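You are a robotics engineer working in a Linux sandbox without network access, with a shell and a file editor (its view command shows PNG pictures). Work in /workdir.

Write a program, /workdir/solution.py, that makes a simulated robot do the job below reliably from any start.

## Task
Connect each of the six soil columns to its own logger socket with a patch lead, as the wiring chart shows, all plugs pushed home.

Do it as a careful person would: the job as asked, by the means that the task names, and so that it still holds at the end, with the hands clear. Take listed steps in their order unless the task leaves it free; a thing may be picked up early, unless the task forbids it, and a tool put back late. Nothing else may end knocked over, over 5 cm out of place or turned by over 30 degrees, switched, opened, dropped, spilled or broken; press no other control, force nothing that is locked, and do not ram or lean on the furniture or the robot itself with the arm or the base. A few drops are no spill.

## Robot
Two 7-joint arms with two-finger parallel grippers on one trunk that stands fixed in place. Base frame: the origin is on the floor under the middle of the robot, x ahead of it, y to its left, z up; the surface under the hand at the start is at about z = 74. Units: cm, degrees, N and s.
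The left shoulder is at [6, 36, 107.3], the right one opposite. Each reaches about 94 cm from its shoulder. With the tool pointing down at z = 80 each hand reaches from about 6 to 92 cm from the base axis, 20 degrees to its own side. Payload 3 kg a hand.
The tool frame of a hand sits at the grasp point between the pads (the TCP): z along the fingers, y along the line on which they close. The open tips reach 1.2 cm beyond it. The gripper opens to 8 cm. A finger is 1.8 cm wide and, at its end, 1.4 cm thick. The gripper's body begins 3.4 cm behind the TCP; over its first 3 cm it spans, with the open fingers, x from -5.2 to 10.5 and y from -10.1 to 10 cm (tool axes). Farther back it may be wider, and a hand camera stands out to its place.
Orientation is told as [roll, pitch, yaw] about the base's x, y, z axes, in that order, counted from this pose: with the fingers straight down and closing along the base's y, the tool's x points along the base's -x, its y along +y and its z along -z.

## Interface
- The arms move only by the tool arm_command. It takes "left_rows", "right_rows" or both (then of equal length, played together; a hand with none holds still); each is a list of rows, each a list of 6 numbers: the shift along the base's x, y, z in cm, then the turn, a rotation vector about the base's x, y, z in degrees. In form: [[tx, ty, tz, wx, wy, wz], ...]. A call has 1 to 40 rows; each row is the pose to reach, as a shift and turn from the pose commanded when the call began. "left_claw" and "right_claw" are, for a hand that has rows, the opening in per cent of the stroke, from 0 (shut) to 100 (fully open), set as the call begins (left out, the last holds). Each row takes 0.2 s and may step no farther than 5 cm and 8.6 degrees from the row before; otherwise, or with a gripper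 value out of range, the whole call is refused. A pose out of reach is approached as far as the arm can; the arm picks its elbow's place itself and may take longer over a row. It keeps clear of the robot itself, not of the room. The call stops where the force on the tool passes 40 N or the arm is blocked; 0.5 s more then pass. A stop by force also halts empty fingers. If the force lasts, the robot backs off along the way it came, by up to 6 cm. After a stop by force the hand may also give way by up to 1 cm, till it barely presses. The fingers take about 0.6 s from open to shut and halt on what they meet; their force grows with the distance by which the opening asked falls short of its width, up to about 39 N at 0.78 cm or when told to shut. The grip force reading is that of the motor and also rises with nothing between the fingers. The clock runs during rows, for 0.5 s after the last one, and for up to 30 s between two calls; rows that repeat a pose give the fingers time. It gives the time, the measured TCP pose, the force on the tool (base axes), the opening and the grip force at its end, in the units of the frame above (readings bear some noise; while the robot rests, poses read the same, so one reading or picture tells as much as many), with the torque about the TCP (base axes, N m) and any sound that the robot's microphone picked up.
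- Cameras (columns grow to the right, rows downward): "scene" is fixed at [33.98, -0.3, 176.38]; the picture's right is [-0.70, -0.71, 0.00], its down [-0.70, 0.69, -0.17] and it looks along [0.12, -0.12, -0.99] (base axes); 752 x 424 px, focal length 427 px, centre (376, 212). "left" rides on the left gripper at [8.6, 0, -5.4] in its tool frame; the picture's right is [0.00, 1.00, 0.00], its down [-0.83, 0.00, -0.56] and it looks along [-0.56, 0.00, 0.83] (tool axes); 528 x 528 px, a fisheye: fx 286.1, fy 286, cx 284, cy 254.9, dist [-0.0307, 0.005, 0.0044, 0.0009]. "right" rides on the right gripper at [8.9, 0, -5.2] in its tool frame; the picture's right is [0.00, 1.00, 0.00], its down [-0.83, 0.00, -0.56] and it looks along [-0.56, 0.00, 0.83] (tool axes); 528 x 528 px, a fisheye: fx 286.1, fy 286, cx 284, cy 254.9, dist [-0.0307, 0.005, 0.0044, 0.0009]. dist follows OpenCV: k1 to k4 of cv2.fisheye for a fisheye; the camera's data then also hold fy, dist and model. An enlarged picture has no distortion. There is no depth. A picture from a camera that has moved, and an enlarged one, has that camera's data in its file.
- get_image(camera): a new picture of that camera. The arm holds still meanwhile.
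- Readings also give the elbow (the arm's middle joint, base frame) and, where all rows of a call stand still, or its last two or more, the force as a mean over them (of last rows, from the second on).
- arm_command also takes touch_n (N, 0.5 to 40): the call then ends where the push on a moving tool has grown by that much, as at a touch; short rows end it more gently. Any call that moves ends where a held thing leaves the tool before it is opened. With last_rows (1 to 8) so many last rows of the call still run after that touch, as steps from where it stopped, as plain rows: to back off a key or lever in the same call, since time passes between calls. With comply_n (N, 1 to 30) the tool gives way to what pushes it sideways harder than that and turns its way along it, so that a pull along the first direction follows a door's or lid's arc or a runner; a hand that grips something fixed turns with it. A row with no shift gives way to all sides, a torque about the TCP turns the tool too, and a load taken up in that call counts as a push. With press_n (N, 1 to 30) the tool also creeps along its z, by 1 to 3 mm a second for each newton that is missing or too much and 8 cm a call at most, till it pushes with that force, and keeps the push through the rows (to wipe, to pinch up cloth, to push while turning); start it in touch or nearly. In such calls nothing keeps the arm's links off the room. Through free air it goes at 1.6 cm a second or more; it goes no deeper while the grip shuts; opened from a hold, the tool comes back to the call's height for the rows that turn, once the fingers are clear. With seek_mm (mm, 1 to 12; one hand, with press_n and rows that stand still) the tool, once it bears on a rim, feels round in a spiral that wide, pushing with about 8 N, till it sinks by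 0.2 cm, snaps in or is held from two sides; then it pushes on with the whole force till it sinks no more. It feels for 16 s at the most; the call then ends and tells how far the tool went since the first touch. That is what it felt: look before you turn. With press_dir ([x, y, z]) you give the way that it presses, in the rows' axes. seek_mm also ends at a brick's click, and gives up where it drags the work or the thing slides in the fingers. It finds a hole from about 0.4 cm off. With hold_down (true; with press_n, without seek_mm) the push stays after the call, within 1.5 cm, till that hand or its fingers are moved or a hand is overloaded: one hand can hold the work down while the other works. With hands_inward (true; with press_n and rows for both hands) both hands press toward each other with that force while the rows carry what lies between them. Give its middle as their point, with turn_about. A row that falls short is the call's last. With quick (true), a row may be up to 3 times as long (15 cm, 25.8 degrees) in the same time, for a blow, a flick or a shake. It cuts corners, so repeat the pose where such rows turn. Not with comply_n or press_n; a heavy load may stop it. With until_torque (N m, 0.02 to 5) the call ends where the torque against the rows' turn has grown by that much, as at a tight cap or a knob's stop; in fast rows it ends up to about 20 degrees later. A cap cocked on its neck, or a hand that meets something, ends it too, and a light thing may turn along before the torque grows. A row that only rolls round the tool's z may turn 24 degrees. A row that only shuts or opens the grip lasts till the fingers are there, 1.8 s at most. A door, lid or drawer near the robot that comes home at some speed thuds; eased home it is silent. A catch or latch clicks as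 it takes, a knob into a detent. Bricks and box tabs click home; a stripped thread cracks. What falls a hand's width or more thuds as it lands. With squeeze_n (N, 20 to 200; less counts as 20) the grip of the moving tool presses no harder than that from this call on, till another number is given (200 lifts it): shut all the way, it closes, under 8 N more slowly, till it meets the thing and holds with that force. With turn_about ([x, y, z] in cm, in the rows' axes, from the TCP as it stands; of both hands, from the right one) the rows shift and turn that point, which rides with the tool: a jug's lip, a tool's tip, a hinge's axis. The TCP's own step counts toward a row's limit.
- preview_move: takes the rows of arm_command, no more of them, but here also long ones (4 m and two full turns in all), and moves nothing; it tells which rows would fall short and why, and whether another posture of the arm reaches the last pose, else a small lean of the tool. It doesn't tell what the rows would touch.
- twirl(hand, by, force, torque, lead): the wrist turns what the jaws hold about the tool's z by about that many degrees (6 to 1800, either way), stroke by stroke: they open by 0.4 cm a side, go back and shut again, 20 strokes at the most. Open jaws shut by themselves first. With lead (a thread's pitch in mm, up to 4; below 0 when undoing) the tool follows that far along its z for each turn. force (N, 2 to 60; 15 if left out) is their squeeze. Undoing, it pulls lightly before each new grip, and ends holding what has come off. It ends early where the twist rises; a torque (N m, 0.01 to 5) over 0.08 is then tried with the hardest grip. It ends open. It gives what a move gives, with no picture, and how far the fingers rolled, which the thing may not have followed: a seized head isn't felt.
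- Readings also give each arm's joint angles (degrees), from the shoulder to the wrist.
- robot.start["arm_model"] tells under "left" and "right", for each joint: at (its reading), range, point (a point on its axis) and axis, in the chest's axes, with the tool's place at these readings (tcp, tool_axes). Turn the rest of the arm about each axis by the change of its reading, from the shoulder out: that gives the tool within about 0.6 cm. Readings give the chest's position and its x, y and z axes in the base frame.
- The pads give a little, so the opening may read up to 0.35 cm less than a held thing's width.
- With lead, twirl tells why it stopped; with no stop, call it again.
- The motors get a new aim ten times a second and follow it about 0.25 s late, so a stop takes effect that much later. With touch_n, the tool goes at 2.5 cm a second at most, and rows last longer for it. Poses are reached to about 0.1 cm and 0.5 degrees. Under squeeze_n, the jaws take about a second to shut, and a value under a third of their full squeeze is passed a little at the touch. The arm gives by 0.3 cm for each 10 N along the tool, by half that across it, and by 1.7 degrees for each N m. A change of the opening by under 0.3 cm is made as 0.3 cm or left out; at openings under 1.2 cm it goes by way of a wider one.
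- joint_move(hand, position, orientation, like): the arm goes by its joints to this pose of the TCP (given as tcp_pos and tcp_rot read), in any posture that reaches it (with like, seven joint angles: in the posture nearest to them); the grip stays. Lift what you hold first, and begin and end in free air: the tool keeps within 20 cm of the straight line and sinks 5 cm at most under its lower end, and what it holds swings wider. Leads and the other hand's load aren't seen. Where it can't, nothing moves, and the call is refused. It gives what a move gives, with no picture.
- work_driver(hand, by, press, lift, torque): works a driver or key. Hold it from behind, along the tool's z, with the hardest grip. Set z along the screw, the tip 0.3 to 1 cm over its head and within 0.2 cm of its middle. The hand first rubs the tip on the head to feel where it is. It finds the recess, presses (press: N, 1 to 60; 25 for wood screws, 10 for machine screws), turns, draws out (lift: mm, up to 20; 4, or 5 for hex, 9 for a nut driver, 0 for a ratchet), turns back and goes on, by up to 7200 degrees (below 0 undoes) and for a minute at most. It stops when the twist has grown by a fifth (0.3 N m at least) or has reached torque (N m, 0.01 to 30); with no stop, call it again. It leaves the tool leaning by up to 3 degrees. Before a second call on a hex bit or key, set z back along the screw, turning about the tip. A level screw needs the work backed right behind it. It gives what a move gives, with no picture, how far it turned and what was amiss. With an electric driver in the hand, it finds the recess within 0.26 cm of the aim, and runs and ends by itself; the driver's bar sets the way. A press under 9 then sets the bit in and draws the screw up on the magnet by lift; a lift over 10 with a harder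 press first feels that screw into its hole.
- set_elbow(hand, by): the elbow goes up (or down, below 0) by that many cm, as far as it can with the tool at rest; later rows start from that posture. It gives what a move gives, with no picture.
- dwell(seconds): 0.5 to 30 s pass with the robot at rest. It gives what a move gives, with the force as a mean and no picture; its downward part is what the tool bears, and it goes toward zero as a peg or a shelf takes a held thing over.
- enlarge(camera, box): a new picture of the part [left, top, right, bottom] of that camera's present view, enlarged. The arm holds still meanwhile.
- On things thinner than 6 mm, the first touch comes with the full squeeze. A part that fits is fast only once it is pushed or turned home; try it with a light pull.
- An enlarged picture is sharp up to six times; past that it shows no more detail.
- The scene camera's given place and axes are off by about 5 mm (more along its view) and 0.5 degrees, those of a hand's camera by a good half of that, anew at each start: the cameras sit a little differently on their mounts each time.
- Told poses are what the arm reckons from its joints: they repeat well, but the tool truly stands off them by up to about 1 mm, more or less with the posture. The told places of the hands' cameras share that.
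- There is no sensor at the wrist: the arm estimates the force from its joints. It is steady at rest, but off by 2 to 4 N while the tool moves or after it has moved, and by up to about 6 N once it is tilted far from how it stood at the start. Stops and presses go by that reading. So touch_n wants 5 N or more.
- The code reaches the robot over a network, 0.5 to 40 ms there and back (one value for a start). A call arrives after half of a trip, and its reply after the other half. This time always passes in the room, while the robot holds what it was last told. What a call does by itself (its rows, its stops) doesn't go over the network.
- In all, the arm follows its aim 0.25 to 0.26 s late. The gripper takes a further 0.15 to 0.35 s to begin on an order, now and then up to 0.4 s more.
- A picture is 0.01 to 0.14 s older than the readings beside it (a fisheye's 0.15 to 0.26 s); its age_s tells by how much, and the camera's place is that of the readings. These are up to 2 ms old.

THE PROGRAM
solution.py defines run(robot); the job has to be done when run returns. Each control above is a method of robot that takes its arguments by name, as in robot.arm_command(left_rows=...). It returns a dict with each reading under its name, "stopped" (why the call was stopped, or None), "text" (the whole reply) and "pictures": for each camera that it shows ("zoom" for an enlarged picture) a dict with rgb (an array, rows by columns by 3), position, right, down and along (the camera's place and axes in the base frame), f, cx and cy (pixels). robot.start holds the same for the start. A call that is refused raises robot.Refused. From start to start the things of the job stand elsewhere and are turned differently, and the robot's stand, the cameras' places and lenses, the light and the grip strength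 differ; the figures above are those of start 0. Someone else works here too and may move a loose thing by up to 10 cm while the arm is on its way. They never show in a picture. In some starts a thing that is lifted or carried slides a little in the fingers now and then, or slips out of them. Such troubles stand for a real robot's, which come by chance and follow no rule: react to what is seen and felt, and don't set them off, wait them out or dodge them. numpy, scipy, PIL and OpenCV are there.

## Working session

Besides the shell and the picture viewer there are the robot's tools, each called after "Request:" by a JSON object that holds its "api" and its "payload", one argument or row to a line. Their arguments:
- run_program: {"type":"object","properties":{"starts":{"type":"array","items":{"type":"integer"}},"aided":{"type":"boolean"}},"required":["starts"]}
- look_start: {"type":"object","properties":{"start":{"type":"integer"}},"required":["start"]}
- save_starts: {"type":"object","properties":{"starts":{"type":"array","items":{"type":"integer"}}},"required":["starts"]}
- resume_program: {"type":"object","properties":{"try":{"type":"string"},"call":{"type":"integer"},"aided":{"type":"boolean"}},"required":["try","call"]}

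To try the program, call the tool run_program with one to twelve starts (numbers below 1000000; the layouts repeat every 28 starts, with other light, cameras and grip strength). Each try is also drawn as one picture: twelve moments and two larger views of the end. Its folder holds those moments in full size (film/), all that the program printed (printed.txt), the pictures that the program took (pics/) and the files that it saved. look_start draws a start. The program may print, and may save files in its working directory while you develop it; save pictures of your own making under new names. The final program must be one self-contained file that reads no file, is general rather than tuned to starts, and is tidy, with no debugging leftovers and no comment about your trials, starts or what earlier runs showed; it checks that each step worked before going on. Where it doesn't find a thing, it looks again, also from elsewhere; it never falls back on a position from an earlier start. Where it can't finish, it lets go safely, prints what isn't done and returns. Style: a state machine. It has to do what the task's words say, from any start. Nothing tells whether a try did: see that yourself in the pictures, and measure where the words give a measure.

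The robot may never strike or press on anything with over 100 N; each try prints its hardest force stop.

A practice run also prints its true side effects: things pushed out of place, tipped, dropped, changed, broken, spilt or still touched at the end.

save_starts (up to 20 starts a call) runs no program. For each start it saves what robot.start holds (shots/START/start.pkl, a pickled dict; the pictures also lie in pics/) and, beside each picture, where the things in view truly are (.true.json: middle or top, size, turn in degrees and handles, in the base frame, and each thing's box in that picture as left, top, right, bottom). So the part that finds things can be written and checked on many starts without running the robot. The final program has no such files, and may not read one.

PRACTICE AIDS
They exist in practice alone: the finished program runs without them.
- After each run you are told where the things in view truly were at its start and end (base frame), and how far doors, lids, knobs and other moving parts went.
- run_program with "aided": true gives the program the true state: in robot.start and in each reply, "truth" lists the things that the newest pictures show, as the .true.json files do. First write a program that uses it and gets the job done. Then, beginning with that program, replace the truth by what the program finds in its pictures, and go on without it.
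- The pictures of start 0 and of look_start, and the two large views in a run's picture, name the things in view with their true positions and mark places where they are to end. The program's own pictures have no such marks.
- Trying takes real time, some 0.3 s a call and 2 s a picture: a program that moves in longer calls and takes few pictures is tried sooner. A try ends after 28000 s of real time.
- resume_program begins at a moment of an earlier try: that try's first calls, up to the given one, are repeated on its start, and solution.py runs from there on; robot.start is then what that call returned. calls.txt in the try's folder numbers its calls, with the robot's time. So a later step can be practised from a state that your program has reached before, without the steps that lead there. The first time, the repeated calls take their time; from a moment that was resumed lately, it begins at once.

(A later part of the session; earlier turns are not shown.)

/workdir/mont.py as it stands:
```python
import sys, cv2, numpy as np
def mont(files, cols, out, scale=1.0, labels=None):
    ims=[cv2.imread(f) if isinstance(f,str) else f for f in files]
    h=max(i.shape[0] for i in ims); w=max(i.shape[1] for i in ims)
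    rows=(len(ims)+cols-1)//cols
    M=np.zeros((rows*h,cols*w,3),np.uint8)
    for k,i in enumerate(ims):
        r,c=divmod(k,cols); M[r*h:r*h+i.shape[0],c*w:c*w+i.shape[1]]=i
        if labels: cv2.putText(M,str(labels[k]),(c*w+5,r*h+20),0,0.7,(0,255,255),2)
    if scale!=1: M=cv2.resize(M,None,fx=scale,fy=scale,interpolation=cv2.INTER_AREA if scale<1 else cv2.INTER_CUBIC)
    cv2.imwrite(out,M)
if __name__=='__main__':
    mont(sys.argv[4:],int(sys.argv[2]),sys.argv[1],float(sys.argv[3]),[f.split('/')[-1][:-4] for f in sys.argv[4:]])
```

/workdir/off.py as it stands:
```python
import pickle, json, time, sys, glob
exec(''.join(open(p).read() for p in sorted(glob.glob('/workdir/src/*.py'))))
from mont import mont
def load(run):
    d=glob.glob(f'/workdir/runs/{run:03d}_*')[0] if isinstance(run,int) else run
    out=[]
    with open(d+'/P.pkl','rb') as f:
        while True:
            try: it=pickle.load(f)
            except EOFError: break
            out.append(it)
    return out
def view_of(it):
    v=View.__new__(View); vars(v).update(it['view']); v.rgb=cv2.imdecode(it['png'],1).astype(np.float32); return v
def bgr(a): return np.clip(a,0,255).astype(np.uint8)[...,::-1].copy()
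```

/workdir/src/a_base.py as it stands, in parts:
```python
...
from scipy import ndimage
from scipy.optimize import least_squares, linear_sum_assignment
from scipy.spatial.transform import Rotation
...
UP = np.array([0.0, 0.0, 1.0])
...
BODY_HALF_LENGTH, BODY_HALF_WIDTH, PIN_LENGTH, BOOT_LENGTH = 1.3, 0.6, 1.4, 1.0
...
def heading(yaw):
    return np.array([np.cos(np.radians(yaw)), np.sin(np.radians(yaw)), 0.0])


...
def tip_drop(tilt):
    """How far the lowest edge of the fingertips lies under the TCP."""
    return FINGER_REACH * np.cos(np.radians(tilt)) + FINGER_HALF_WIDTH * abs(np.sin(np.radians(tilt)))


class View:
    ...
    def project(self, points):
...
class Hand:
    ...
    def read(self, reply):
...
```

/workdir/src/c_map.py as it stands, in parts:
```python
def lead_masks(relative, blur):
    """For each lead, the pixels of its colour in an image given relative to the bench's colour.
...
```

```bash
cd /workdir && cat >> src/c_map.py <<'E'


def ring(middle, axis, radius):
    side = np.cross(UP, axis)
    side /= np.linalg.norm(side)
    turns = np.radians(np.arange(0, 360, 30))[:, None]
    return middle + radius * (np.cos(turns) * side + np.sin(turns) * np.cross(axis, side))


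def plug_axis(yaw, pitch):
    return np.cos(np.radians(pitch)) * heading(yaw) + np.sin(np.radians(pitch)) * UP


def fit_plug(view, white, colour, middle, yaw, slack):
    """Shift along, rise and pitch of a plug seen from behind, against its expected middle, and the match."""
    relative = cv2.GaussianBlur(cv2.resize(view.rgb, None, fx=0.5, fy=0.5, interpolation=cv2.INTER_AREA), (0, 0), 1.0) / white
    own = lead_masks(relative, 0)[colour]
    brightness = relative.max(axis=2)
    dark = ~own & (brightness < 0.45)
    body_gain, boot_gain = np.where(own, 1.0, np.where(brightness < 0.2, 0.0, -1.0)), np.where(dark, 1.0, -1.0)
    side = heading(yaw + 90.0)

    def match(params):
        centre, axis = middle + params[0] * heading(yaw) + params[1] * UP, plug_axis(yaw, params[2])
        top = np.cross(axis, side)
        body = [centre + a * BODY_HALF_LENGTH * axis + (b * side + c * top) * (BODY_HALF_WIDTH - 0.02)
                for a in (-0.98, 0.98) for b in (-1, 1) for c in (-1, 1)]
        tail = BODY_HALF_LENGTH + BOOT_LENGTH
        boot = np.vstack([ring(centre - BODY_HALF_LENGTH * axis, axis, 0.42), ring(centre - tail * axis, axis, 0.27)])
        cable = np.vstack([ring(centre - tail * axis, axis, 0.2), ring(centre - (tail + 2.0) * axis, axis, 0.2)])
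        drawn = np.zeros(own.shape, np.uint8)
        for label, points in enumerate((np.array(body), boot, cable), 1):
            corners = np.round((view.project(points) - 0.5) * 8).astype(np.int32)
            cv2.fillConvexPoly(drawn, cv2.convexHull(corners), label, shift=4)
        gain = body_gain[drawn == 1].sum() + 0.5 * boot_gain[drawn == 2].sum() + 0.5 * body_gain[drawn == 3].sum()
        return gain, (drawn == 1).sum() + 0.5 * (drawn > 1).sum() + 1.0

    def merit(params):
        return match(params)[0] / nominal_area - 0.03 * np.sum((params / slack) ** 2)

    nominal_area = match(np.zeros(3))[1]
    trials = np.stack(np.meshgrid([0.0], np.linspace(-1, 1, 13), np.linspace(-1, 1, 11)), axis=-1).reshape(-1, 3) * slack
    best = max(trials, key=merit)
    for size in (0.25, 0.1):
        best = minimize(lambda params: -merit(params), best, method="Nelder-Mead",
                        options={"initial_simplex": best + np.vstack([np.zeros(3), np.diag(slack) * size]), "maxfev": 120}).x
    gain, area = match(best)
    return best, gain / area
E
sed -i 's/from scipy.optimize import least_squares, linear_sum_assignment/from scipy.optimize import least_squares, linear_sum_assignment, minimize/' src/a_base.py
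grep -E "^(close|lifted)" runs/010_start0/log.txt | sed -e 's/np.float64//g' | cut -c1-200
cat > t13.py <<'E'
from off import *
P=load(10); ims=[]
for p in P:
    if p['gap']<1.3:
        v=view_of(p); white=p['note']['white']; tilt,back,lift=p['note']['grasp']
        mid=p['xyz']+0.4*heading(p['yaw'])-(tip_drop(20)+0.15-0.6)*UP
        t0=time.time()
        best,sc=fit_plug(v,white,'green',mid,p['yaw'],np.array([1.0,0.9,30.0]))
        print(p['n'],p['note']['grasp'],'exp',round(back-0.4,2),round(tip_drop(20)+0.15-tip_drop(tilt)-lift,2),best.round(2),round(sc,2),round(time.time()-t0,2))
        im=bgr(v.rgb); c=mid+best[0]*heading(p['yaw'])+best[1]*UP; ax=plug_axis(p['yaw'],best[2]); sd=heading(p['yaw']+90); tp=np.cross(ax,sd)
        for a in (-1.3,1.3):
            q=v.project(np.array([c+a*ax+0.6*(b*sd+d*tp) for b,d in((-1,-1),(-1,1),(1,1),(1,-1))])).astype(np.int32)
            cv2.polylines(im,[q],True,(0,255,255),1)
        for a,r in((-1.3,.42),(-2.3,.27)): cv2.polylines(im,[v.project(ring(c+a*ax,ax,r)).astype(np.int32)],True,(0,0,255),1)
        ims.append(im[:,100:430])
mont(ims[1::2]+ims[-1:],7,'v/a.png',0.7)
E
python3 t13.py
```

```text
close Plug(colour='green', xyz=array([52.40253414, -6.60455848, 74.48134166]), yaw=(-85.0), score=0.8484624624252319) [([48.9, -10.7, 74.6], 157.0), ([52.4, -6.5, 74.6], 2.0)]
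lifted [52.32 -6.21 83.57] [([48.9, -10.7, 74.6], -175.0), ([52.4, -6.5, 82.6], -164.0)]
close Plug(colour='green', xyz=array([52.40228685, -6.65455787, 74.48134166]), yaw=(-84.0), score=0.8416608572006226) [([48.8, -10.7, 74.6], 166.0), ([52.4, -6.5, 74.6], -8.0)]
lifted [52.35 -6.22 83.44] [([48.8, -10.7, 74.6], -175.0), ([52.4, -6.5, 82.6], 29.0)]
close Plug(colour='green', xyz=array([52.45179164, -6.75480394, 74.48134166]), yaw=(-85.0), score=0.8515423536300659) [([48.8, -10.7, 74.6], 165.0), ([52.5, -6.6, 74.6], -3.0)]
lifted [52.41 -6.38 83.57] [([48.8, -10.7, 74.6], -173.0), ([52.5, -6.7, 82.6], -180.0)]
close Plug(colour='green', xyz=array([52.6020371 , -6.70554644, 74.48134166]), yaw=(-85.0), score=0.8401705622673035) [([48.8, -10.7, 74.6], 163.0), ([52.6, -6.7, 74.6], -4.0)]
lifted [52.62 -7.08 84.11] [([48.8, -10.7, 74.6], -176.0), ([52.6, -6.7, 82.6], -93.0)]
close Plug(colour='green', xyz=array([52.70203588, -6.70604103, 74.48134166]), yaw=(-86.0), score=0.8315891623497009) [([48.8, -10.7, 74.6], 165.0), ([52.7, -6.6, 74.6], -19.0)]
lifted [52.63 -5.73 83.63] [([48.8, -10.7, 74.6], -176.0), ([52.8, -6.7, 82.6], 174.0)]
close Plug(colour='green', xyz=array([52.75178797, -6.75628772, 74.48134166]), yaw=(-86.0), score=0.8386533856391907) [([48.8, -10.7, 74.6], 167.0), ([52.7, -6.6, 74.6], -21.0)]
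lifted [52.75 -6.38 83.81] [([48.8, -10.7, 74.6], -180.0), ([52.8, -6.7, 82.6], 15.0)]
15 (20, 0.4, 0.15) exp 0.0 -0.0 [-0.16 -0.11 -0.61] 0.57 0.22
17 (20, 0.4, 0.15) exp 0.0 -0.0 [-0.04 -0.26 -4.51] 0.47 0.23
24 (5, 0.4, 0.15) exp 0.0 0.16 [ -0.59  -0.49 -25.45] 0.66 0.23
26 (5, 0.4, 0.15) exp 0.0 0.16 [ -0.06  -0.74 -23.95] 0.52 0.22
33 (30, 0.4, 0.15) exp 0.0 -0.06 [ 0.03 -0.15 -6.38] 0.79 0.22
35 (30, 0.4, 0.15) exp 0.0 -0.06 [ 0.09 -0.14 -5.9 ] 0.82 0.21
42 (20, -0.3, 0.7) exp -0.7 -0.55 [-0.65 -0.73 -0.73] 0.42 0.22
44 (20, -0.3, 0.7) exp -0.7 -0.55 [-0.24 -0.89  0.69] 0.36 0.23
51 (20, 1.0, 0.15) exp 0.6 -0.0 [  0.02  -0.33 -12.08] 0.61 0.23
53 (20, 1.0, 0.15) exp 0.6 -0.0 [  0.41  -0.45 -13.32] 0.53 0.22
60 (20, 0.4, 0.45) exp 0.0 -0.3 [ -0.27  -0.65 -12.95] 0.71 0.21
62 (20, 0.4, 0.45) exp 0.0 -0.3 [  0.08  -0.62 -10.31] 0.48 0.23
64 (20, 0.4, 0.45) exp 0.0 -0.3 [ 0.06 -0.38  0.31] 0.83 0.23
```

View /workdir/v/a.png

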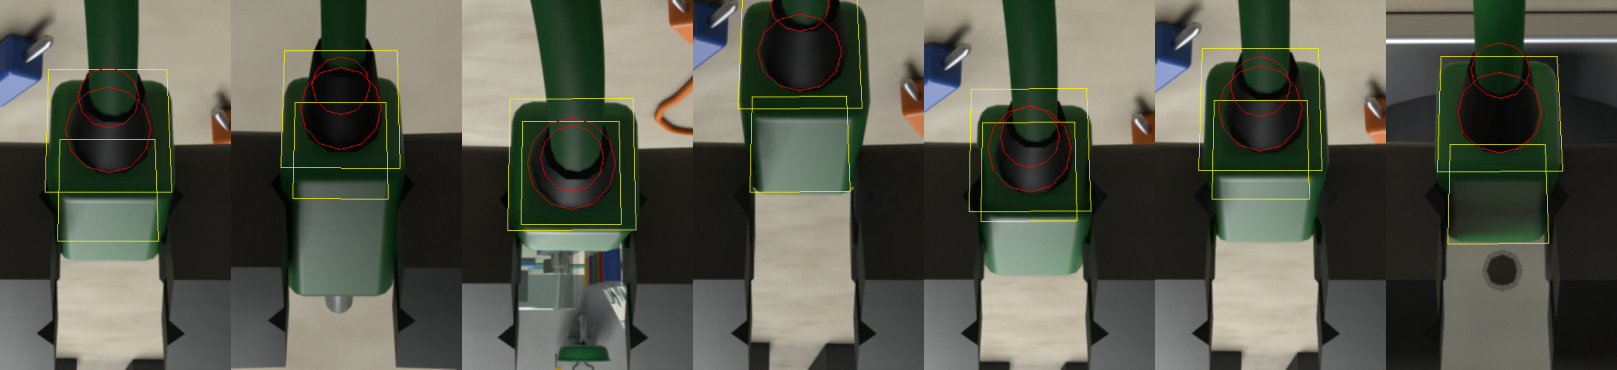

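```bash
cd /workdir && python3 - <<'E'
s=open('src/c_map.py').read()
a=s.index('def fit_plug')
s=s[:a]+'''def fit_plug(view, white, colour, middle, yaw, slack):
    """Shift along, rise and pitch of a plug seen from behind, against its expected middle, and the match."""
    relative = cv2.GaussianBlur(cv2.resize(view.rgb, None, fx=0.5, fy=0.5, interpolation=cv2.INTER_AREA), (0, 0), 1.0) / white
    own, brightness, side = lead_masks(relative, 0)[colour], relative.max(axis=2), heading(yaw + 90.0)
    left, right = np.sort(view.project(middle + np.outer([-0.75, 0.75], side))[:, 0] / 2).astype(int)
    edged = own[:, max(left, 0):right].sum(axis=1, keepdims=True) >= 2
    on_body = np.where(own, 1.0, np.where(brightness < 0.2, 0.0, -1.0))
    on_top = np.where(edged, 0.7, -0.7) * np.ones(own.shape)  # glare whitens the top face but not its edges
    on_boot = np.where(~own & (brightness < 0.45), 1.0, -1.0)

    def match(params):
        centre, axis = middle + params[0] * heading(yaw) + params[1] * UP, plug_axis(yaw, params[2])
        body = np.array([centre + 1.25 * a * axis + 0.57 * (b * side + c * np.cross(axis, side))
                         for c in (-1, 1) for a in (-1, 1) for b in (-1, 1)])
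        tail = centre - (BODY_HALF_LENGTH + BOOT_LENGTH) * axis
        boot = np.vstack([ring(centre - BODY_HALF_LENGTH * axis, axis, 0.42), ring(tail, axis, 0.28)])
        cable = np.vstack([ring(tail, axis, 0.2), ring(tail - 2.0 * axis, axis, 0.2)])
        parts = ((body[4:], on_top), (body[[0, 1, 4, 5]], on_body), (boot, on_boot), (cable, 0.3 * on_body))
        drawn = np.zeros(own.shape, np.uint8)
        for label, (points, _) in enumerate(parts, 1):
            corners = np.round((view.project(points) - 0.5) * 8).astype(np.int32)
            cv2.fillConvexPoly(drawn, cv2.convexHull(corners), label, shift=4)
        return sum(gain[drawn == label].sum() for label, (_, gain) in enumerate(parts, 1)), np.count_nonzero(drawn) + 1.0

    def merit(params):
        return match(params)[0] / nominal_area - 0.03 * np.sum((params / slack) ** 2)

    nominal_area = match(np.zeros(3))[1]
    trials = np.stack(np.meshgrid([0.0], np.linspace(-1, 1, 13), np.linspace(-1, 1, 11)), axis=-1).reshape(-1, 3) * slack
    best = max(trials, key=merit)
    for size in (0.25, 0.1):
        best = minimize(lambda params: -merit(params), best, method="Nelder-Mead",
                        options={"initial_simplex": best + np.vstack([np.zeros(3), np.diag(slack) * size]), "maxfev": 120}).x
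    gain, area = match(best)
    return best, gain / area
'''
open('src/c_map.py','w').write(s)
E
python3 t13.py
```

```text
15 (20, 0.4, 0.15) exp 0.0 -0.0 [-0.12 -0.11  0.56] 0.67 0.31
17 (20, 0.4, 0.15) exp 0.0 -0.0 [-0.02 -0.11  0.37] 0.62 0.27
24 (5, 0.4, 0.15) exp 0.0 0.16 [-0.57  0.26 -1.15] 0.71 0.28
26 (5, 0.4, 0.15) exp 0.0 0.16 [ 0.04 -0.07  1.1 ] 0.72 0.28
33 (30, 0.4, 0.15) exp 0.0 -0.06 [-0.21  0.08  2.62] 0.52 0.28
35 (30, 0.4, 0.15) exp 0.0 -0.06 [-0.16  0.3  11.8 ] 0.49 0.28
42 (20, -0.3, 0.7) exp -0.7 -0.55 [-0.7  -0.62  2.65] 0.75 0.28
44 (20, -0.3, 0.7) exp -0.7 -0.55 [-0.46 -0.72  2.92] 0.73 0.27
51 (20, 1.0, 0.15) exp 0.6 -0.0 [0.24 0.02 0.09] 0.57 0.28
53 (20, 1.0, 0.15) exp 0.6 -0.0 [ 0.38 -0.07 -0.33] 0.5 0.28
60 (20, 0.4, 0.45) exp 0.0 -0.3 [-0.07 -0.28  0.79] 0.7 0.27
62 (20, 0.4, 0.45) exp 0.0 -0.3 [ 0.11 -0.3   0.95] 0.6 0.27
64 (20, 0.4, 0.45) exp 0.0 -0.3 [-0.09 -0.32  0.52] 0.69 0.27
```

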